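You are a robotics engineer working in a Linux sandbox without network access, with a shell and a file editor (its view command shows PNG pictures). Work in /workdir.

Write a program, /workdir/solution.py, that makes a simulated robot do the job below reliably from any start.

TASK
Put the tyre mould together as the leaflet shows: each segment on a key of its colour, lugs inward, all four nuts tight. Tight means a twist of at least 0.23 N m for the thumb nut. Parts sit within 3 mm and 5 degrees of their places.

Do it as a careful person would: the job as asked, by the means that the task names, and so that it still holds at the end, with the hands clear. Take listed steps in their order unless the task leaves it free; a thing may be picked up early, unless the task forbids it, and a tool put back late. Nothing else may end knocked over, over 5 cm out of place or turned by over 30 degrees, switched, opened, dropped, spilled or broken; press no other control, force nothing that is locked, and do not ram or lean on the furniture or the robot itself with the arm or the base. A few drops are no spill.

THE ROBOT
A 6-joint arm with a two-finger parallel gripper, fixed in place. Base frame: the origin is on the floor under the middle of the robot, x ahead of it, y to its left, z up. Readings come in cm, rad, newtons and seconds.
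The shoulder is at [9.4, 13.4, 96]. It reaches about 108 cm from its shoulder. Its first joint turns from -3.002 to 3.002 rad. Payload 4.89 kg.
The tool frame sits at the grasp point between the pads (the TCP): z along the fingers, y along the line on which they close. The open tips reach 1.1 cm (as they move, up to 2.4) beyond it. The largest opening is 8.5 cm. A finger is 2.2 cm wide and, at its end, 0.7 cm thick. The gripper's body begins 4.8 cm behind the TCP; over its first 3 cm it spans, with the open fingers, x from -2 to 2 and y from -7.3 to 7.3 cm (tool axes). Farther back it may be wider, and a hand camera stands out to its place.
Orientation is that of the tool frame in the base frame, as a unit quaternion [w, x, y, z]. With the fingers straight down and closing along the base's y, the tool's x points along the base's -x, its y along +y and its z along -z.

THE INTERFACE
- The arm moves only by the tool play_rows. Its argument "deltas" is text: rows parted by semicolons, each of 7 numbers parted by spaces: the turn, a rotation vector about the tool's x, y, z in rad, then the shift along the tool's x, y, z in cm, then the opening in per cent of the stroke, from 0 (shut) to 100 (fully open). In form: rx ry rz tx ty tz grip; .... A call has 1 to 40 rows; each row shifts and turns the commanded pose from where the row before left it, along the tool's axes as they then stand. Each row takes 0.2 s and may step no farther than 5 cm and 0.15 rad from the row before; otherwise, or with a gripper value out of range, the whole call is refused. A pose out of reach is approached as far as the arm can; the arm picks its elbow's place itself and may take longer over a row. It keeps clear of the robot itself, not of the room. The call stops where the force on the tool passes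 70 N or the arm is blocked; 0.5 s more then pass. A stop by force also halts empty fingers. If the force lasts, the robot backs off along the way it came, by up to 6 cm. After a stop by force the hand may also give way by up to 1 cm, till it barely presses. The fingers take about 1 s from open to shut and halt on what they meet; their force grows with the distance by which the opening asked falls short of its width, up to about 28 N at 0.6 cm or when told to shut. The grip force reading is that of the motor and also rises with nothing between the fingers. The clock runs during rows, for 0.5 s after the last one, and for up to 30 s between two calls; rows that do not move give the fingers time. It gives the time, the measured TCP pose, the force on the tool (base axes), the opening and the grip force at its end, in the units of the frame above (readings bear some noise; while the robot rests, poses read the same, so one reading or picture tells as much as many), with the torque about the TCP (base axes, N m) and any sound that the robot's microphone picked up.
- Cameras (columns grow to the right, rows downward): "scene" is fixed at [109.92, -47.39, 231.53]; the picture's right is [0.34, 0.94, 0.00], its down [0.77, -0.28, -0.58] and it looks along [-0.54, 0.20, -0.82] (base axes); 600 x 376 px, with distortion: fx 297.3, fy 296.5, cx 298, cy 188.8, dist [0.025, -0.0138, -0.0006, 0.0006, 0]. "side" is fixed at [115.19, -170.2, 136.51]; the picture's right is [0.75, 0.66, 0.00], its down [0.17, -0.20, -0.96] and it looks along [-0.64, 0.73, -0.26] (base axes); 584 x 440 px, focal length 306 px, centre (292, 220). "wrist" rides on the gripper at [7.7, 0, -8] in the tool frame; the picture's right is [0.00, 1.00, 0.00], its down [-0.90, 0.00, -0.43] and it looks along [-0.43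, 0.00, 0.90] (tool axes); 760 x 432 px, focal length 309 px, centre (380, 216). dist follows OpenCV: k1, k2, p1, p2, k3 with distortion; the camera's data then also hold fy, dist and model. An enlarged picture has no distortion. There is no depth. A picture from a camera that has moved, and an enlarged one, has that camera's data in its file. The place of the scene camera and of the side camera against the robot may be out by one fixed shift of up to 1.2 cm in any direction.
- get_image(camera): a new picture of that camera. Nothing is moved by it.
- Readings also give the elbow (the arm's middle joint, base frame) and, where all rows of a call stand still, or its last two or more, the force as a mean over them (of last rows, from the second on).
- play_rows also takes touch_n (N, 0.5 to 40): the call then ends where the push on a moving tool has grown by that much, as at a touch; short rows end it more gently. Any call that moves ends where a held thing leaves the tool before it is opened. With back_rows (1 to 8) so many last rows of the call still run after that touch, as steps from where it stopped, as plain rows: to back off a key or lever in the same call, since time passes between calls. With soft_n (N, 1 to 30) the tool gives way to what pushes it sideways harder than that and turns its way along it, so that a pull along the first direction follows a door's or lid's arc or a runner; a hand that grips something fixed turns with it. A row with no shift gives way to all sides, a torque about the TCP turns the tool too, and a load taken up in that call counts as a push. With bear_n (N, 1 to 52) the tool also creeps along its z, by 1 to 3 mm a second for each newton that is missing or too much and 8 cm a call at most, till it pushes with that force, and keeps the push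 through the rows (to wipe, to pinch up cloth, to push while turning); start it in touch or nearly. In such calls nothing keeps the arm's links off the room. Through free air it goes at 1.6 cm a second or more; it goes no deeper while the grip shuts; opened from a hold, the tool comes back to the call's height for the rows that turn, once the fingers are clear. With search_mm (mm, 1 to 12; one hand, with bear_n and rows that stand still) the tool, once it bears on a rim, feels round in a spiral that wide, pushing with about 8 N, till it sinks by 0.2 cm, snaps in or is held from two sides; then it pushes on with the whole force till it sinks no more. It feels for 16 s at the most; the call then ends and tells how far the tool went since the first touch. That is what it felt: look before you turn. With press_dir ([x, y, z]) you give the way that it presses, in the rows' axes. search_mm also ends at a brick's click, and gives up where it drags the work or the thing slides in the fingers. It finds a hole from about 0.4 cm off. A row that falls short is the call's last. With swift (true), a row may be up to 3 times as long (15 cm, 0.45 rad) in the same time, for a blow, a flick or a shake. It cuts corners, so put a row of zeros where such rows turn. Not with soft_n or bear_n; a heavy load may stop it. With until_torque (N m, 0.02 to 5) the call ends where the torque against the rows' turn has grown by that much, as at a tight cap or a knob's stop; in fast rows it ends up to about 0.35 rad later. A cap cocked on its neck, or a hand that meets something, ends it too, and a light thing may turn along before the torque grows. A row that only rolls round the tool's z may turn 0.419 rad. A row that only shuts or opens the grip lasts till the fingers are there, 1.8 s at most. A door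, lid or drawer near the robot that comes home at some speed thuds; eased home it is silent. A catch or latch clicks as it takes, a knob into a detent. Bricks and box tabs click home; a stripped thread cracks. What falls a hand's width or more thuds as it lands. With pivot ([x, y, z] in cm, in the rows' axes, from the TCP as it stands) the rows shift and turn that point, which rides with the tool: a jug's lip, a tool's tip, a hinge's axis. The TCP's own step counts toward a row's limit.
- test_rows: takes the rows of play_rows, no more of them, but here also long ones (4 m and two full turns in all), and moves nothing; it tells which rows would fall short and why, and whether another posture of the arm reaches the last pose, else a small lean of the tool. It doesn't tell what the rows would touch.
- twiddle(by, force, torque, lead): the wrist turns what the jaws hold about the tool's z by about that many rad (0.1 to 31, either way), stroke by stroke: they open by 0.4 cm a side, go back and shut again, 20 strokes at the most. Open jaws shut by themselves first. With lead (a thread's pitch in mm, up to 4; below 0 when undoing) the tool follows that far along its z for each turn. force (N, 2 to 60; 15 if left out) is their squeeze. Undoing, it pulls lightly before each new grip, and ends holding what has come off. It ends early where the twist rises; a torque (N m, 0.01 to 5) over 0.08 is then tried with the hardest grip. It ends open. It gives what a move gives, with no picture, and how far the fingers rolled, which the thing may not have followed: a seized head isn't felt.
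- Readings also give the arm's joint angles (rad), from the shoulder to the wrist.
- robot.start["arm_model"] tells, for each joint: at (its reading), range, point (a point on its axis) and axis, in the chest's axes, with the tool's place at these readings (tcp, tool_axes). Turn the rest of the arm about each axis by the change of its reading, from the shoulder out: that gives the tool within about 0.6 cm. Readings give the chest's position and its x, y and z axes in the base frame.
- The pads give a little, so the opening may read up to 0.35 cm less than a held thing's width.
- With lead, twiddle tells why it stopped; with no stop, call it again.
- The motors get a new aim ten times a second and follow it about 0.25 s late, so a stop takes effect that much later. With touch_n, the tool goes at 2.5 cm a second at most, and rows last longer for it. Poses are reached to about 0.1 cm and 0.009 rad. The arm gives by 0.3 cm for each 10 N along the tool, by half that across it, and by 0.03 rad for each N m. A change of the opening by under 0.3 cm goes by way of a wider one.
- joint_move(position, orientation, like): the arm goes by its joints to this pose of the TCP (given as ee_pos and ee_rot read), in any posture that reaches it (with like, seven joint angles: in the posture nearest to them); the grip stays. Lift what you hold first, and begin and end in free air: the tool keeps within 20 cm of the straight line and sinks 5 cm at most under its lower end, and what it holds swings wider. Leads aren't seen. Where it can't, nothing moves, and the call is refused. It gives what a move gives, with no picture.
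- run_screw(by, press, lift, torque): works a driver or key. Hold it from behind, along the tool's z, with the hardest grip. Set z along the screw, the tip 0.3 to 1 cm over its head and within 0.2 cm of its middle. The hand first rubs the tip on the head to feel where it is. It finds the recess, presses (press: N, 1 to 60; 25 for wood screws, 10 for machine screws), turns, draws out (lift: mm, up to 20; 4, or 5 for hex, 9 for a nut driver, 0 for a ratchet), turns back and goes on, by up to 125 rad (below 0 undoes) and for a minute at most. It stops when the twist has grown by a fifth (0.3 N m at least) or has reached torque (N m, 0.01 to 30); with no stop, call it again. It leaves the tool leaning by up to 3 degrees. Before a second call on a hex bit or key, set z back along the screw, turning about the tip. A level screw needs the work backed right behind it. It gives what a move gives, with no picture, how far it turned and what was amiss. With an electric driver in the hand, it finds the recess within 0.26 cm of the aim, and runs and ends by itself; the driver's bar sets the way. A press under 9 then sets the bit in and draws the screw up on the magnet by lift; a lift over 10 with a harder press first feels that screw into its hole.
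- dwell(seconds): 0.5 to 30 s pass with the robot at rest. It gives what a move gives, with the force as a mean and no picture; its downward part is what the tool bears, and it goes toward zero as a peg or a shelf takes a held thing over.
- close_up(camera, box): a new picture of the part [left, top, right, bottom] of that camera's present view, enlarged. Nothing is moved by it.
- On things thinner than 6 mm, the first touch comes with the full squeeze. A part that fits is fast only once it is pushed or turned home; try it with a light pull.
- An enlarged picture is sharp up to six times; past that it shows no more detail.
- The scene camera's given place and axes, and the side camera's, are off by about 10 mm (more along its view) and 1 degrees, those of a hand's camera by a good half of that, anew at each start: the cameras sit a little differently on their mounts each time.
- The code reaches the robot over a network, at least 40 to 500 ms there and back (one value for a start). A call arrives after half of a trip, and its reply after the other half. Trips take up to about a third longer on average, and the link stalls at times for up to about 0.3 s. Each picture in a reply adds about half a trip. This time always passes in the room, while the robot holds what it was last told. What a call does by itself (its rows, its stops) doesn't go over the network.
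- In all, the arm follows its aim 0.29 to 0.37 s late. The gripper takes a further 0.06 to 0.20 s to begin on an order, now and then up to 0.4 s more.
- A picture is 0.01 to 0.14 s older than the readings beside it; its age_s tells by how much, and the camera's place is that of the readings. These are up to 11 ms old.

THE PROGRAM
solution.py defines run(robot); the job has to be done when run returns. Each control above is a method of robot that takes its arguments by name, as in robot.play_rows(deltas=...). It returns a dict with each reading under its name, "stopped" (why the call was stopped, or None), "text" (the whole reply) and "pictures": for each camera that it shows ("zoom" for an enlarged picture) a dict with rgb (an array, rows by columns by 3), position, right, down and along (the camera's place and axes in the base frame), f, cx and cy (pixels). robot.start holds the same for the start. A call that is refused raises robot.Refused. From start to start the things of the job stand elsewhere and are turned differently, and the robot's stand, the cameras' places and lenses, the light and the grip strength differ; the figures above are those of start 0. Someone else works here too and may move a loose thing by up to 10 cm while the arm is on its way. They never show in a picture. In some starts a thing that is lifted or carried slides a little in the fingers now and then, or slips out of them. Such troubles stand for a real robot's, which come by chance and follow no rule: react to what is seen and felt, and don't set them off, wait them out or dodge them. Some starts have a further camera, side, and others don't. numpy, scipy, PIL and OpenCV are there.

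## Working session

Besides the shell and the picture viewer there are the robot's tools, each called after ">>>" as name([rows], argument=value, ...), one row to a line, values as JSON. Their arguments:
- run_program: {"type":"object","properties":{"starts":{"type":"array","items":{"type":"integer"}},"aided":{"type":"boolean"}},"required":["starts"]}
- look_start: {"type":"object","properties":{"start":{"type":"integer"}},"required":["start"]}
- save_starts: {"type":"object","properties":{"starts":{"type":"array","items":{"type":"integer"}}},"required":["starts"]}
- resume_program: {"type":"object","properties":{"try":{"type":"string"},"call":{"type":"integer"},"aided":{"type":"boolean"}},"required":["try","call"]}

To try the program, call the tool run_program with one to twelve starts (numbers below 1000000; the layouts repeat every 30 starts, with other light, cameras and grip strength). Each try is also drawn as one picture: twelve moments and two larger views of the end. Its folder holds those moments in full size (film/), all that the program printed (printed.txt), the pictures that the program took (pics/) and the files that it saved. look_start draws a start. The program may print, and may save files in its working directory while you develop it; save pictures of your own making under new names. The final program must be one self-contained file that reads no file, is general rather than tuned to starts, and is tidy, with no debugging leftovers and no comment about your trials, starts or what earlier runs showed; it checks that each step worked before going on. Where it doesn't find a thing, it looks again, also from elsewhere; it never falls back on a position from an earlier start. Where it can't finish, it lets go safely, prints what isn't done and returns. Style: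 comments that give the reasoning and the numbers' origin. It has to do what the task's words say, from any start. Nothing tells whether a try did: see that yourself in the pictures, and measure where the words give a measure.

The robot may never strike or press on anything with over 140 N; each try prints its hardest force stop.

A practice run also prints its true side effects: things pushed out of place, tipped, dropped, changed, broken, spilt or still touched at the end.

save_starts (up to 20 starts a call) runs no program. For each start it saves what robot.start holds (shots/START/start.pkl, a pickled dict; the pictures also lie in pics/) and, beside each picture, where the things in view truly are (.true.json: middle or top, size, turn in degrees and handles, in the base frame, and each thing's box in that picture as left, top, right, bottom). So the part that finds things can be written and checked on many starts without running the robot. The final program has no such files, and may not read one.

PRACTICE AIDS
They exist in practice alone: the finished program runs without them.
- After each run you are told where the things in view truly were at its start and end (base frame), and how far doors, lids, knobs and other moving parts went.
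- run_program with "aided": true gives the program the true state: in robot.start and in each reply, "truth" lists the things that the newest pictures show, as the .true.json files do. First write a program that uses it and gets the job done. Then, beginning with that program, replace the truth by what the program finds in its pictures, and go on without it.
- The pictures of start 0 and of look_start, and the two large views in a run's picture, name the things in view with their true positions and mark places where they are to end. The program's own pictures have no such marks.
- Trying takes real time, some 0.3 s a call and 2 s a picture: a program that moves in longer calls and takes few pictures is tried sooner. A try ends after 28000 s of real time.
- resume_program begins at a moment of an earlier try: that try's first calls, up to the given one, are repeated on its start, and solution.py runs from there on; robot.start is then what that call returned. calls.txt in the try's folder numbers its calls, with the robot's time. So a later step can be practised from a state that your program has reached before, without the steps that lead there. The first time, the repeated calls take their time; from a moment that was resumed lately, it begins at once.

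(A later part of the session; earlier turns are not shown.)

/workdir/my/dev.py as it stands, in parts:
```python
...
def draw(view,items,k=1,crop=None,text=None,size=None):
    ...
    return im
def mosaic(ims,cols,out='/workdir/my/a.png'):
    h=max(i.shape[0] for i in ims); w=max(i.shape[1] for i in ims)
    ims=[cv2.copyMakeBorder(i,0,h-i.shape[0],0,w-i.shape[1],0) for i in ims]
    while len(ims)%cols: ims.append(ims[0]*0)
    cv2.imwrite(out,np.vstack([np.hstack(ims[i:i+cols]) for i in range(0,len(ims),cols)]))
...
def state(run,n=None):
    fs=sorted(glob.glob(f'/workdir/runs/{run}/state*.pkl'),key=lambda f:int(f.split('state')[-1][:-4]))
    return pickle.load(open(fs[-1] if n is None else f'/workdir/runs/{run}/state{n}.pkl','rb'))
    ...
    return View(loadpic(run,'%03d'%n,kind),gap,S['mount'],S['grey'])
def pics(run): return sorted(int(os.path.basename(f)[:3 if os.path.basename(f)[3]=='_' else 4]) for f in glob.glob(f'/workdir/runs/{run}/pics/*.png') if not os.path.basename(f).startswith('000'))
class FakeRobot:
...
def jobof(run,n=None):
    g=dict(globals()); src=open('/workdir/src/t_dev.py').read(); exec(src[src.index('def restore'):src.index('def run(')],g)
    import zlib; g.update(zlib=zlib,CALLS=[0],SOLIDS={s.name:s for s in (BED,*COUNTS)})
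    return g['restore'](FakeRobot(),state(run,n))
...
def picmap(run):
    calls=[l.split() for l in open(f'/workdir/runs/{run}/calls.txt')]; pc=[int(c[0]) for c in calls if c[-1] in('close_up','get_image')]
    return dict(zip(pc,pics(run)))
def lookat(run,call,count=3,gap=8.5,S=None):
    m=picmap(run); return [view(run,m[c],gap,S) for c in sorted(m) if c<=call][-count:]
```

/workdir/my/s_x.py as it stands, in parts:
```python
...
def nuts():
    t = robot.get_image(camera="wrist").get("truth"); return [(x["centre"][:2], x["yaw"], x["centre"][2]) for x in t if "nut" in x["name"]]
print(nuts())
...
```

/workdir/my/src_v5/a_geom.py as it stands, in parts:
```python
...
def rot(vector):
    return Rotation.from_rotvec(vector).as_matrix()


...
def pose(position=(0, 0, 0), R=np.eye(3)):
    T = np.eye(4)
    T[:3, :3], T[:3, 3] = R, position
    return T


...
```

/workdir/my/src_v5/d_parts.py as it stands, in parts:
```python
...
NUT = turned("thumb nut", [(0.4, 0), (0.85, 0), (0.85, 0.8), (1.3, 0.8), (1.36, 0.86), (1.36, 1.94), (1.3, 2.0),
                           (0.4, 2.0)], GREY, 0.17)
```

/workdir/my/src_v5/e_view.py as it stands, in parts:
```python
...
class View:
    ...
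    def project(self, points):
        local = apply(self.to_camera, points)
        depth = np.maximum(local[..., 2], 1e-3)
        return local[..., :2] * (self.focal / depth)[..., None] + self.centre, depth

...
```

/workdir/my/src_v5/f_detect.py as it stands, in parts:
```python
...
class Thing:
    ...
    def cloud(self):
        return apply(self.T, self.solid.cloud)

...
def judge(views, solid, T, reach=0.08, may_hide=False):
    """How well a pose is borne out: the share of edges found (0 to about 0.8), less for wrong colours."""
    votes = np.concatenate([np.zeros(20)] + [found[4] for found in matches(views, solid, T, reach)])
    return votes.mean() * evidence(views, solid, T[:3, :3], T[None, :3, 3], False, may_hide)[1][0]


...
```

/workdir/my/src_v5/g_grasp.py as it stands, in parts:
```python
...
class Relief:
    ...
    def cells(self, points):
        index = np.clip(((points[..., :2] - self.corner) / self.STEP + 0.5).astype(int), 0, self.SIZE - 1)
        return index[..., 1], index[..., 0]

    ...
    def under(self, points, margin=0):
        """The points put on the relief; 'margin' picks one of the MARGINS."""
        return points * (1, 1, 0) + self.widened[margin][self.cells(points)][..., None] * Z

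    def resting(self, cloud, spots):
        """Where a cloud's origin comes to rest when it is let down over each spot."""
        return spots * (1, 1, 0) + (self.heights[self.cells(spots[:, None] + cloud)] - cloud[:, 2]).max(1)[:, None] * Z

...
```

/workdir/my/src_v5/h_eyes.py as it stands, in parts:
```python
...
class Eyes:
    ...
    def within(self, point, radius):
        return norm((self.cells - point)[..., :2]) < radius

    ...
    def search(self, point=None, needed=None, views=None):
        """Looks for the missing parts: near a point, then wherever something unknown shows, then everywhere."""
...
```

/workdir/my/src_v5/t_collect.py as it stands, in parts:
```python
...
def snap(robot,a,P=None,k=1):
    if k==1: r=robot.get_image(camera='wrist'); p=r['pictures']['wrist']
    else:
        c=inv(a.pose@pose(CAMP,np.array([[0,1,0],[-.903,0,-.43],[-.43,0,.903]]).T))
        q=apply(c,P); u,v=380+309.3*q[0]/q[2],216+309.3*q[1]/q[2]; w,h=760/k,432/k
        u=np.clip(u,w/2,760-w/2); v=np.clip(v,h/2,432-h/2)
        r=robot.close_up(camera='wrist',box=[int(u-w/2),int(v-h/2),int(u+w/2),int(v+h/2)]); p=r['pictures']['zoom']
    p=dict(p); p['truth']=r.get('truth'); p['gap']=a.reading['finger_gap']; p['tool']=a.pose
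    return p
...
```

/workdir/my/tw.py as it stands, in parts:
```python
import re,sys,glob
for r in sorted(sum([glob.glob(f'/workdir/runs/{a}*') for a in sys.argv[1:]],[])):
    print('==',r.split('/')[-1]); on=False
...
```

```bash
cd /workdir; cat > my/pv.py <<'E'
# usage: pv.py run first_call last_call : montage of the pictures taken between two calls
import cv2,glob,numpy as np,re,sys
run=glob.glob('/workdir/runs/'+sys.argv[1]+'*')[0]
n=lambda f:int(re.search(r'/(\d+)_\w+.png',f)[1])
fs=[f for f in sorted(glob.glob(run+'/pics/*.png'),key=n) if n(f)>0]
calls=[int(l.split()[0]) for l in open(run+'/calls.txt') if 'close_up' in l or 'get_image' in l]
a=sys.argv[2:]; sel=[(c,f) for c,f in zip(calls,fs) if any(int(a[i])<=c<=int(a[i+1]) for i in range(0,len(a),2))][:12]
print(len(calls),len(fs),[(c,n(f)) for c,f in sel])
w=3 if len(sel)>4 else 2; size=(506,288) if w==3 else (760,432)
ims=[cv2.putText(cv2.resize(cv2.imread(f),size),str(c),(5,25),0,0.9,(0,255,255),2) for c,f in sel]
ims+=[np.zeros_like(ims[0])]*(-len(ims)%w)
cv2.imwrite('/workdir/my/a.png',np.vstack([np.hstack(ims[i:i+w]) for i in range(0,len(ims),w)]))
E
python3 my/pv.py 041_start23 644 663 1467 1478; sed -n '/^#64[3-9]\|^#65[0-3]\|^#147[5-9]\|^#148[0-9]/p' runs/041_start23/log.txt | sed 's/  */ /g' | cut -c1-160
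```

```text
406 406 [(646, 697), (657, 708), (660, 711), (663, 714), (1469, 1533), (1472, 1536), (1475, 1539), (1478, 1542)]
#643 sighting: thumb nut off [ 0.03 -0.02 0.77] turned [0.11 0.13 0. ] score 0.55 judged 0.54
#643 thumb nut
#643 aside: thumb nut [0. 0. 1.] cost inf
#643 aside: thumb nut [1. 0. 0.] cost 32.7
#643 pick: cost 32.7 opening 4.3 [88.56 47.05 75. ] lean 36 t 902.8
#646 inspect: moved [-0.08 -0.27 0.17] tilt 179.6 score 0.53 judged 0.38
#651 feel: short 0.06 [-0.14 0.03 -0.06] F [-1.1 0. -0.2] 
#652 grip: gap 0.00 for 2.80 F [-0.9 -2. 9.5] in hand [-0.17 0.15 2.17]
#653 TROUBLE the fingers did not close on the thumb nut [88.07 45.41 77.36]
#1475 look at [91.91 37.17] 3
#1475 found thumb nut [89.14 47.97 75.04] tilt 178 score 0.54 
#1475 thumb nut
#1475 aside: thumb nut [0. 0. 1.] cost inf
#1475 aside: thumb nut [1. 0. 0.] cost 35.8
#1475 pick: cost 35.8 opening 4.3 [89.14 47.97 75.04] lean 35 t 1837.7
#1478 inspect: moved [-0.03 -0.04 0.03] tilt 178.5 score 0.48 judged 0.42
#1483 feel: short 0.05 [-0. 0.06 -0.05] F [-0.9 -1.1 0.5] 
#1484 grip: gap 2.72 for 2.80 F [-0.7 0.6 0.4] in hand [-0.23 0.04 2.2 ]
#1489 hold: moved [0.01 0.03 0.03] turned [ 0.09 0.03 -0.07] score 0.49 gap 2.72
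```

View /workdir/my/a.png

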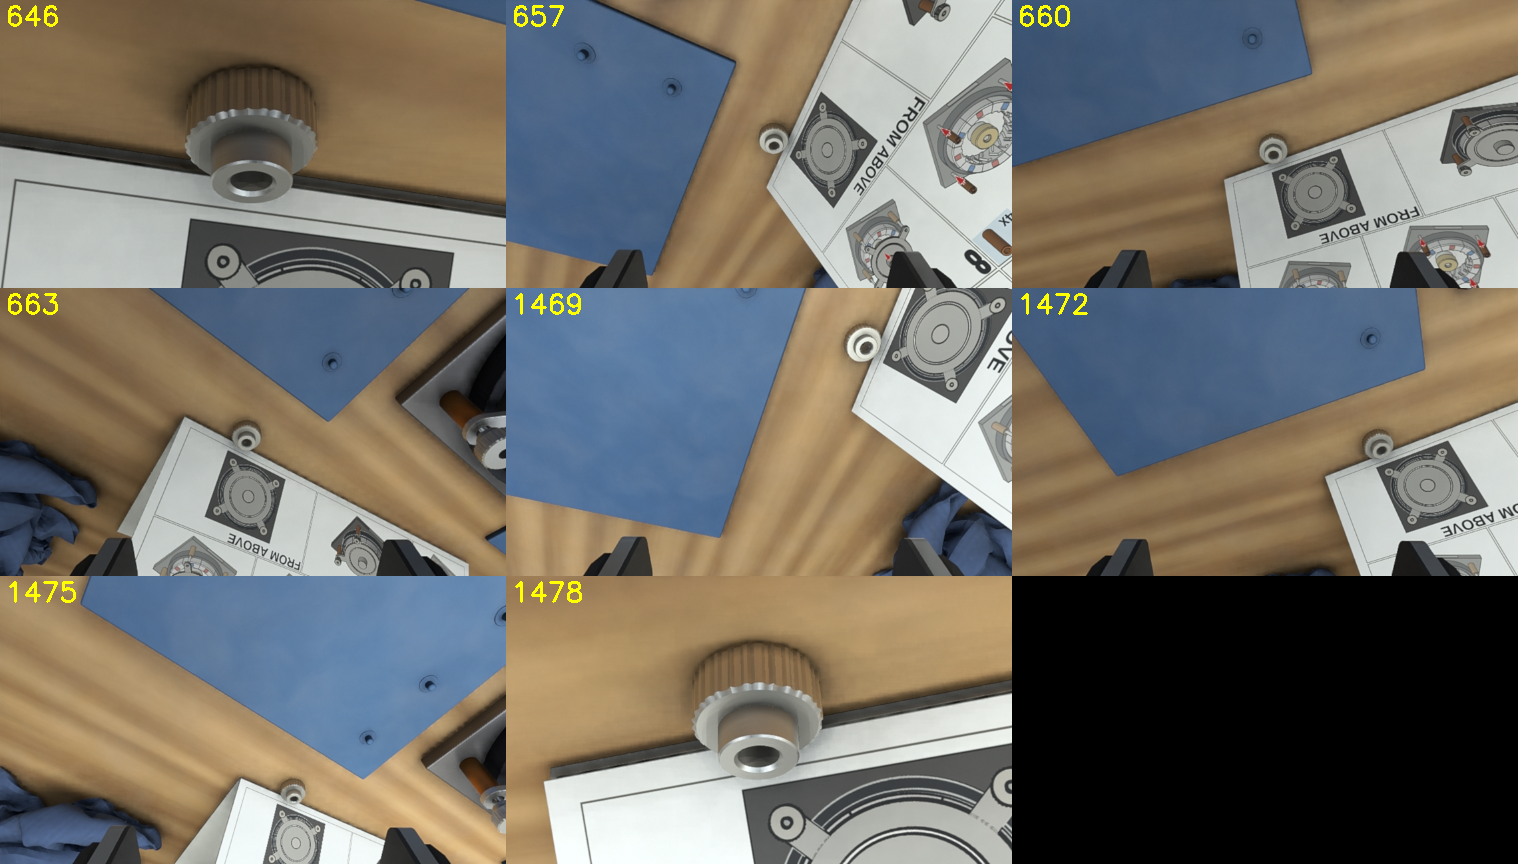

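```bash
cd /workdir; cat src/f_detect.py
```

```text
# ----------------------------------------------------------------------------------------
# Finding parts
# ----------------------------------------------------------------------------------------
# How well a pixel's class (columns, GREY to TAKEN) suits a part's colour (rows, GREY to BLACK).
SUITS = np.array([[1.0, 0.3, 0.3, 0.3, 0.0, 0.5, 0.0, 0.0, 0.0],
                  [0.0, 1.0, 0.0, 0.2, 0.0, 0.0, 0.0, 0.0, 0.0],
                  [0.0, 0.0, 1.0, 0.0, 0.0, 0.2, 0.0, 0.3, 0.0],
                  [0.2, 0.8, 0.0, 1.0, 0.8, 0.8, 0.3, 0.0, 0.0],
                  [0.0, 0.0, 0.0, 0.4, 1.0, 0.2, 0.0, 0.0, 0.0],
                  [0.3, 0.0, 0.0, 0.3, 0.0, 1.0, 0.0, 0.0, 0.0]])
CELL = 0.3

# The ways each part can lie: its own direction that points up, and the headings to try.
ANY_HEADING, ONE_HEADING = np.arange(30) * np.pi / 15, [0.0]
SEGMENT_RESTS = [(Z, ANY_HEADING), (X, ANY_HEADING), (-X, ANY_HEADING)]
RESTS = {RING: [(Z, ONE_HEADING)],
         UPPER: [(Z, np.arange(24) * np.pi / 48)],
         LOWER: [(Z, ONE_HEADING)],
         CORE: [(Z, ONE_HEADING), (X, ANY_HEADING[:15])],
         COARSE: SEGMENT_RESTS,
         FINE: SEGMENT_RESTS,
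         BUSH: [(Z, ONE_HEADING), (X, ANY_HEADING[:15]), (unit(X + 0.7 * Z), ANY_HEADING), (unit(X + 3 * Z), ANY_HEADING[::2])],
         NUT: [(Z, ONE_HEADING), (-Z, ONE_HEADING), (X, ANY_HEADING[::2]), (unit(X + 0.62 * Z), ANY_HEADING[::2]),
               (unit(X + 3 * Z), ANY_HEADING[::4])]}


def any_rests(solid):
    """Ways of lying about 25 degrees apart, for a part that leans on something."""
    ups = [np.sin(slope) * heading(np.array(angle)) + np.cos(slope) * Z for slope in np.radians(np.arange(0, 181, 22.5))
           for angle in np.linspace(0, 2 * np.pi, 1 if solid.round else int(12 * np.sin(slope)) + 1, endpoint=False)]
    return [(up, ANY_HEADING[::2]) for up in ups if up[2] > (0.6 if solid.radius > 6 else -2)]


def resting_on(up):
    """A turn that makes a part's direction 'up' point upward."""
    return rot(swing(up, Z)) if up[2] > -0.999 else rot(np.pi * X)


class Thing:
    def __init__(self, solid, T, score=1.0):
        self.solid, self.T, self.score = solid, T, score

    @property
    def position(self):
        return self.T[:3, 3]

    @property
    def cloud(self):
        return apply(self.T, self.solid.cloud)

    def resembles(self, other):
        axes = (self.T[:3, :3] * other.T[:3, :3]).sum(0)[2 if self.solid.round else 0:]
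        return self.solid is other.solid and norm(self.position - other.position) < 1.5 and axes.min() > 0.85

    def overlaps(self, other):
        return any(a.solid.holds(apply(inv(a.T) @ b.T, b.solid.bulk)).mean() > 0.12
                   for a, b in ((self, other), (other, self)))


def evidence(views, solid, R, positions, edges=True, may_hide=False):
    """For a part turned by R, at each position: the share of its edges, and of its colours, that the views show.

    What known things hide of it counts against it, unless it is meant to sit among them."""
    centre, sums = positions.mean(0), np.zeros((3, 2, len(positions)))
    for view in views:
        points, ways, skin = solid.outline((view.eye - centre) @ R, 4)
        # Bare metal mirrors the bench in its sides, so only its upper faces tell its colour.
        label = np.isin(solid.colours[skin], (RED, BLUE))
        plain = ~label & ((solid.colours[skin] != GREY) | (solid.skin_normals[skin] @ R[2] > 0.6))
        for k, chosen in ((1, skin[plain]), (2, skin[label])):
            chosen = chosen[::len(chosen) // 20 + 1]
            found, seen = view.colours_at(positions[:, None] + solid.skin[chosen] @ R.T)
            seen &= (found != TAKEN) | (not may_hide)
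            sums[k] += (SUITS[solid.colours[chosen], found] * seen).sum(1), seen.sum(1)
        if edges:
            every = len(points) // 60 + 1
            points, ways = points[::every] @ R.T, ways[::every] @ R.T
            along = view.project(centre + points + 0.01 * ways)[0] - view.project(centre + points)[0]
            layer = np.round(azimuth(along) * 8 / np.pi + 4).astype(int) % 8
            v, u, seen, taken = view.pixels(positions[:, None] + points)
            sums[0] += (view.field[layer, v, u] * (seen & ~taken)).sum(1), seen.sum(1)
    label = (sums[2, 0] + 4) / (sums[2, 1] + 5)
    return sums[0, 0] / (sums[0, 1] + 20), sums[1, 0] / (sums[1, 1] + 1) * (0.4 + 0.6 * label)


def judge(views, solid, T, reach=0.08, may_hide=False):
    """How well a pose is borne out: the share of edges found (0 to about 0.8), less for wrong colours."""
    votes = np.concatenate([np.zeros(20)] + [found[4] for found in matches(views, solid, T, reach)])
    return votes.mean() * evidence(views, solid, T[:3, :3], T[None, :3, 3], False, may_hide)[1][0]


def best_views(views, point, count=4):
    """The views that see a point from nearest overhead."""
    seeing = [view for view in views if view.pixels(point + 1.5 * np.array([X, -X, Y, -Y]))[2].sum() >= 2]
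    return sorted(seeing, key=lambda view: -unit(view.eye - point)[2])[:count]


def colour_counts(views, points):
    """For each point, how many views see it in each colour class."""
    counts = np.zeros((*points.shape[:-1], TAKEN + 1), np.float32)
    for view in views:
        found, seen = view.colours_at(points)
        counts += (found[..., None] == np.arange(TAKEN + 1)) & seen[..., None]
    return counts


def grown(mask, radius):
    return ndimage.distance_transform_edt(~mask) <= radius / CELL if mask.any() else mask


def opened(mask, radius):
    """What is left of a mask of cells where a disc of that radius fits into it."""
    return grown(ndimage.distance_transform_edt(mask) > radius / CELL, radius)


def likely_cells(views, solid, R, cells, allowed):
    """Cells round which a part's upper side would have its colour in most views."""
    level = np.median(solid.skin[solid.skin_normals @ R[2] > 0.6] @ R[2])
    radius = {RING: 9.6, UPPER: 7.0, LOWER: 5.0, CORE: 1.0}.get(solid, 0.6)
    counts, needed = np.zeros((*allowed.shape, TAKEN + 1), np.float32), grown(allowed, radius + CELL)
    counts[needed] = colour_counts(views, cells[needed] + level * Z)
    size = int(radius / CELL + 0.5)
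    circle = cv2.circle(np.zeros((2 * size + 1,) * 2, np.float32), (size, size), size, 1)
    suits, seen = (cv2.filter2D(counts @ weights.astype(np.float32), -1, circle / circle.sum())
                   for weights in (SUITS[np.bincount(solid.colours).argmax()], np.ones(TAKEN + 1)))
    return allowed & (suits > 0.55 * seen) & (seen > 0.8)


def find_seeds(views, solid, rests, cells, allowed, relief):
    """Rough poses, best first, of a part that rests on the relief over an allowed cell."""
    seeds, floor = [], relief.under(cells, 1)
    for up, headings in rests:
        rest = resting_on(up)
        likely = likely_cells(views, solid, rest, floor + (0.2 - (solid.cloud @ up).min()) * Z, allowed)
        patches, _ = ndimage.label(likely)
        rows, columns = np.nonzero(likely)
        tiles = patches[likely] * 10000 + rows // 40 * 100 + columns // 40
        for tile in np.unique(tiles):
            spots = cells[likely][tiles == tile]
            near = best_views(views, spots.mean(0) + 2 * Z)
            for angle in headings if near and len(spots) > 2 else ():
                R = rot(angle * Z) @ rest
                positions = relief.resting(solid.cloud[::len(solid.cloud) // 80] @ R.T, spots)
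                positions = np.vstack([positions + lift * Z for lift in (-0.45, 0, 0.45)])
                scores = np.prod(evidence(near, solid, R, positions), 0)
                for _ in range(3):
                    best = scores.argmax()
                    seeds.append((scores[best], pose(positions[best], R)))
                    scores[norm(positions - positions[best]) < max(2, solid.radius)] = 0
    return [T for score, T in sorted(seeds, key=lambda seed: -seed[0]) if score > 0.12]


def follow_up(views, solid, seeds, per_place):
    """Fits the best seeds; several at each place, since one may have the part the wrong way round."""
    found, tried = [], []
    for T in seeds:
        rivals = [other for other in tried if norm(other.position - T[:3, 3]) < 0.7 * solid.radius]
        if len(rivals) >= per_place or any(Thing(solid, T).resembles(other) for other in rivals):
            continue
        tried.append(Thing(solid, T))
        near = best_views(views, T[:3, 3])
        scale = 1.5 if solid.radius > 3 else 1
        T, _ = fit(near, solid, T, scale * np.array([0.3, 0.3, 0.25, 0.2, 0.2, 0.15, 0.15, 0.1, 0.1, 0.07, 0.05, 0.05]))
        found.append(Thing(solid, T, judge(near, solid, T)))
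        if len(found) >= 5 * per_place:
            break
    return found


def choose(candidates, wanted, least):
    """The best candidates that do not stand in each other's place, at most as many of a kind as are wanted."""
    chosen = []
    for thing in sorted(candidates, key=lambda thing: -thing.score):
        if (thing.score > least and sum(other.solid is thing.solid for other in chosen) < wanted[thing.solid]
                and not any(thing.overlaps(other) for other in chosen)):
            chosen.append(thing)
    return chosen
```

```bash
cd /workdir; cat my/dev.py; cat my/t27.py | head -40; cat src/e_view.py | sed -n 1,120p
```

```text
import sys,pickle,glob,json,time,os
for _f in sorted(glob.glob('/workdir/src/[a-s]_*.py')): exec(compile(open(_f).read(),_f,'exec'))
def loadpic(run,n,kind='zoom'):
    p=json.load(open(f'/workdir/runs/{run}/pics/{n}_{kind}.json')); p={k:np.array(v) for k,v in p.items()}; p['rgb']=cv2.imread(f'/workdir/runs/{run}/pics/{n}_{kind}.png')[:,:,::-1]; return p
def draw(view,items,k=1,crop=None,text=None,size=None):
    im=np.clip(view.rgb[:,:,::-1],0,255).astype(np.uint8)
    o=np.zeros(2)
    if crop is not None:
        uv,d=view.project(np.array(crop[0],float)); h=crop[1]*view.focal/d; o=uv-h; k=size/(2*h)
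        im=cv2.warpAffine(im,np.array([[k,0,-k*(o[0]-.5)-.5],[0,k,-k*(o[1]-.5)-.5]]),(size,size),flags=cv2.INTER_CUBIC)
    else: im=cv2.resize(im,None,fx=k,fy=k,interpolation=cv2.INTER_CUBIC)
    for solid,T in items:
        P,D,_=solid.outline(apply(inv(T),view.eye)); P=apply(T,P); D=D@T[:3,:3].T
        uv,d=view.project(P); ok=view.shows(uv,d); e=view.project(P+0.15*solid.spacing*D)[0]-uv
        for a,b in zip(uv[ok],e[ok]):
            cv2.line(im,tuple((((a-b-o)*k-.5)*16).astype(int)),tuple((((a+b-o)*k-.5)*16).astype(int)),(0,255,0),1,cv2.LINE_AA,4)
    if text: cv2.putText(im,text,(3,14),0,.45,(0,255,255),1)
    return im
def mosaic(ims,cols,out='/workdir/my/a.png'):
    h=max(i.shape[0] for i in ims); w=max(i.shape[1] for i in ims)
    ims=[cv2.copyMakeBorder(i,0,h-i.shape[0],0,w-i.shape[1],0) for i in ims]
    while len(ims)%cols: ims.append(ims[0]*0)
    cv2.imwrite(out,np.vstack([np.hstack(ims[i:i+cols]) for i in range(0,len(ims),cols)]))
np.set_printoptions(suppress=True,linewidth=200,precision=3)
log=print
def state(run,n=None):
    fs=sorted(glob.glob(f'/workdir/runs/{run}/state*.pkl'),key=lambda f:int(f.split('state')[-1][:-4]))
    return pickle.load(open(fs[-1] if n is None else f'/workdir/runs/{run}/state{n}.pkl','rb'))
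def view(run,n,gap=4,S=None):
    S=S or state(run); kind='zoom' if os.path.exists(f'/workdir/runs/{run}/pics/{n:03d}_zoom.png') else 'wrist'
    return View(loadpic(run,'%03d'%n,kind),gap,S['mount'],S['grey'])
def pics(run): return sorted(int(os.path.basename(f)[:3 if os.path.basename(f)[3]=='_' else 4]) for f in glob.glob(f'/workdir/runs/{run}/pics/*.png') if not os.path.basename(f).startswith('000'))
class FakeRobot:
    start={'ee_pos':[50,2,111],'ee_rot':[0,0,1,0],'finger_gap':8.5,'t':0,'chest position':[0,0,96],'arm_model':pickle.load(open('/workdir/shots/0/start.pkl','rb'))['arm_model']}
def jobof(run,n=None):
    g=dict(globals()); src=open('/workdir/src/t_dev.py').read(); exec(src[src.index('def restore'):src.index('def run(')],g)
    import zlib; g.update(zlib=zlib,CALLS=[0],SOLIDS={s.name:s for s in (BED,*COUNTS)})
    return g['restore'](FakeRobot(),state(run,n))
def first(run): return min(int(f.split('state')[-1][:-4]) for f in glob.glob(f'/workdir/runs/{run}/state*.pkl'))
def picmap(run):
    calls=[l.split() for l in open(f'/workdir/runs/{run}/calls.txt')]; pc=[int(c[0]) for c in calls if c[-1] in('close_up','get_image')]
    return dict(zip(pc,pics(run)))
def lookat(run,call,count=3,gap=8.5,S=None):
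    m=picmap(run); return [view(run,m[c],gap,S) for c in sorted(m) if c<=call][-count:]
exec(open('/workdir/my/dev.py').read())
import re
for run in sys.argv[1:]:
    calls=sorted({int(l.split()[0][1:]) for l in open(f'runs/{run}/log.txt') if 'sighting: closing' in l})
    for c in calls[:2]:
        job=jobof(run,first(run)); e=job.eyes; S=state(run,first(run)); V=lookat(run,c,S=S); t=time.time(); b=e.bed.T.copy()
        print(run,c,end=' '); e.follow_bed(V); print('      took %.1f s'%(time.time()-t),'accepted' if (b!=e.bed.T).any() else '')


# ----------------------------------------------------------------------------------------
# Pictures
# ----------------------------------------------------------------------------------------
# The hand camera's stated place on the tool; how far it really is off is calibrated.
CAMERA = pose((7.7, 0, -8), np.array([(0, 1, 0), (-0.903, 0, -0.4296), (-0.4296, 0, 0.903)]).T)
WIDTH, HEIGHT, FOCAL = 760, 432, 309.3


def finger_size(up, gap):
    """Half the width, and the thickness, of a finger with its links, so far up from its tip."""
    # It is 0.8 cm thick at its tip and 1.35 cm behind that; its knuckle stands out by 3.1 cm.
    return np.interp(up, (3.5, 4.5), (1.1, 2.0)), np.interp(up, (0.5, 0.7, 5.0, 9.0), (0.8, 1.35, 3.2, 7.3 - gap / 2))


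def finger_clearance(points, gap):
    """Rough distance of points (tool frame) from the fingers and their links; below 0 is inside."""
    x, out = np.abs(points[..., 0]), np.abs(points[..., 1]) - gap / 2
    up = fingertip(gap) - points[..., 2]
    half_width, thick = finger_size(up, gap)
    inner = np.interp(up, (4.5, 4.8 + fingertip(gap)), (0.0, -gap / 2 - 1))
    return np.max([x - half_width, out - thick, inner - out, -up], 0)


def chroma(rgb):
    """Log ratios red/green and green/blue, and log brightness: light and colour cast only shift these."""
    logs = np.log(rgb + 10)
    return np.stack([logs[..., 0] - logs[..., 1], logs[..., 1] - logs[..., 2], logs.mean(-1)], -1)


class View:
    """A picture from the hand camera."""
    OFFSETS = np.arange(-7, 8, dtype=np.float32)

    def __init__(self, picture, gap, mount, grey):
        self.source = picture, gap, mount, grey  # a twentieth of the memory that the view comes to need
        self.rgb = np.asarray(picture["rgb"], np.float32)
        self.focal, self.centre = picture["f"], np.array([picture["cx"], picture["cy"]])
        axes = np.stack([picture["right"], picture["down"], picture["along"]], 1)
        self.stated = pose(picture["position"], Rotation.from_matrix(axes).as_matrix())
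        self.tool = self.stated @ inv(CAMERA)
        self.gap, self.grey, self.levels = gap, grey, {}
        # Depth of the things already known. It takes the points behind it; with no margin, all in its outline.
        self.known, self.margin = np.full((HEIGHT, WIDTH), 1e3, np.float32), -0.8
        self.set_mount(mount)

    def set_mount(self, mount):
        self.camera = self.stated @ mount
        self.eye, self.to_camera = self.camera[:3, 3], inv(self.camera)

    @cached_property
    def gripper(self):
        """Depth of the gripper on a coarse grid, to tell which points it hides."""
        v, u = np.mgrid[4:HEIGHT:8, 4:WIDTH:8]
        rays = np.dstack([(np.dstack([u, v]) - self.centre) / self.focal, np.ones(u.shape)])
        depths = np.arange(3.0, 17.0, 0.35)
        hit = finger_clearance(apply(inv(self.tool) @ self.camera, rays[:, :, None] * depths[:, None]), self.gap) < 0.1
        return ndimage.minimum_filter(np.where(hit.any(2), depths[hit.argmax(2)], np.inf), 3)

    def project(self, points):
        local = apply(self.to_camera, points)
        depth = np.maximum(local[..., 2], 1e-3)
        return local[..., :2] * (self.focal / depth)[..., None] + self.centre, depth

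    def shows(self, uv, depth):
        u, v = uv[..., 0], uv[..., 1]
        framed = (u > 3) & (u < WIDTH - 3) & (v > 3) & (v < HEIGHT - 3)
        return framed & (depth < self.gripper[(v * framed).astype(int) // 8, (u * framed).astype(int) // 8])

    def pixels(self, points):
        """Rows and columns of points, whether the picture shows them, and whether a known thing has taken them."""
        uv, depth = self.project(points)
        seen = self.shows(uv, depth)
        v, u = (uv[..., 1] * seen).astype(int), (uv[..., 0] * seen).astype(int)
        return v, u, seen, self.known[v, u] < depth + self.margin

    def claim(self, things):
        """Marks things in the picture, so that their edges and colours speak for nothing else."""
        for thing in things:
            uv, depth = self.project(thing.cloud)
            layer = np.full_like(self.known, 1e3)
            for k in np.argsort(-depth):
                if depth[k] > 3 and np.abs(uv[k] - (WIDTH / 2, HEIGHT / 2)).max() < WIDTH:
                    cv2.circle(layer, uv[k].astype(int), int(thing.solid.spacing * self.focal / depth[k]) + 1, depth[k], -1)
            self.known = np.minimum(self.known, layer)
        return self

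    def colours_at(self, points):
        v, u, seen, taken = self.pixels(points)
        return np.where(taken, TAKEN, self.colours[v, u]), seen

    @cached_property
    def colours(self):
        """Each pixel's colour class. The limits lie between the materials' values against the bed's grey."""
        a, b, light = np.moveaxis(chroma(cv2.GaussianBlur(self.rgb, (0, 0), 0.7)) - self.grey, -1, 0)
        return np.select([(a > 0.33) & (b < 0.22), (b < -0.38) & (light > -0.55), (b > 0.2) & (b - 1.5 * a > 0.2),
                          (b > 0.44) & (a > 0.22) | (light < -0.55) & (b > 0.1), light < -0.6,
                          (a > 0.11) & (b > 0.21), (a < -0.14) & (b < -0.13) & (light < 0.2)],
                         [RED, BLUE, BRASS, COPPER, BLACK, WOOD, BOARD], GREY).astype(np.uint8)

    @cached_property
    def field(self):
        """For each of 8 directions, how near each pixel is to an edge across that direction (0 to 1)."""
        gx, gy = self.gradients(int(self.focal > 1.2 * FOCAL))
        xx, xy, yy = (gx * gx).sum(2), (gx * gy).sum(2), (gy * gy).sum(2)
        layers = []
        for c, s, _ in heading(np.arange(8) * np.pi / 8).astype(np.float32):
            power = c * c * xx + 2 * c * s * xy + s * s * yy
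            strength = power / (3 + power) * (power / (xx + yy + 1e-6)) ** 6
            layers.append(cv2.resize(cv2.GaussianBlur(cv2.dilate(strength, np.ones((3, 3))), (0, 0), 1.0), (WIDTH, HEIGHT)))
        return np.array(layers, np.float16)

    def gradients(self, level):
        """Colour gradients of the picture shrunk by 2 ** level, in units of what counts as an edge."""
        if level not in self.levels:
            small = cv2.resize(self.rgb, None, fx=0.5 ** level, fy=0.5 ** level, interpolation=cv2.INTER_AREA)
            small = cv2.GaussianBlur(small, (0, 0), 0.8)
            gx, gy = (cv2.Sobel(small, cv2.CV_32F, k, 1 - k, scale=1 / 8) for k in (1, 0))
            size = np.sqrt((gx ** 2 + gy ** 2).sum(2))
```

```bash
cd /workdir; cat > my/t28.py <<'E'
exec(open('/workdir/my/dev.py').read())
run='041_start23'; S=state(run,653); job=jobof(run,653); e=job.eyes
ims=[]
for v in lookat(run,663,S=S)+lookat(run,1475,S=S)[:1]:
    im=draw(v,[])
    h=e.ground.under(e.cells)[...,2]-e.bench
    for mask,col in ((e.allowed,(0,255,0)),(h>0.1,(0,0,255))):
        edge=mask&~ndimage.binary_erosion(mask)
        for uv in v.project(e.cells[edge])[0]:
            if 0<uv[0]<760 and 0<uv[1]<432: cv2.circle(im,uv.astype(int),1,col,-1)
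    cv2.circle(im,v.project(np.array([89.14,47.97,e.bench]))[0].astype(int),3,(255,0,255),-1)
    ims.append(im)
mosaic(ims,2)
V=lookat(run,663,S=S)
T=pose((89.14,47.97,75.04),rot(np.pi*X)); print(judge(V,NUT,T), e.ground.resting(NUT.cloud@rot(np.pi*X).T,T[None,:3,3]), e.bench, (e.allowed&e.within(T[:3,3],0.3)).sum())
E
python3 my/t28.py
```

```text
0.5587402821410326 [[89.14  47.97  76.561]] 74.06139038790715 0
```

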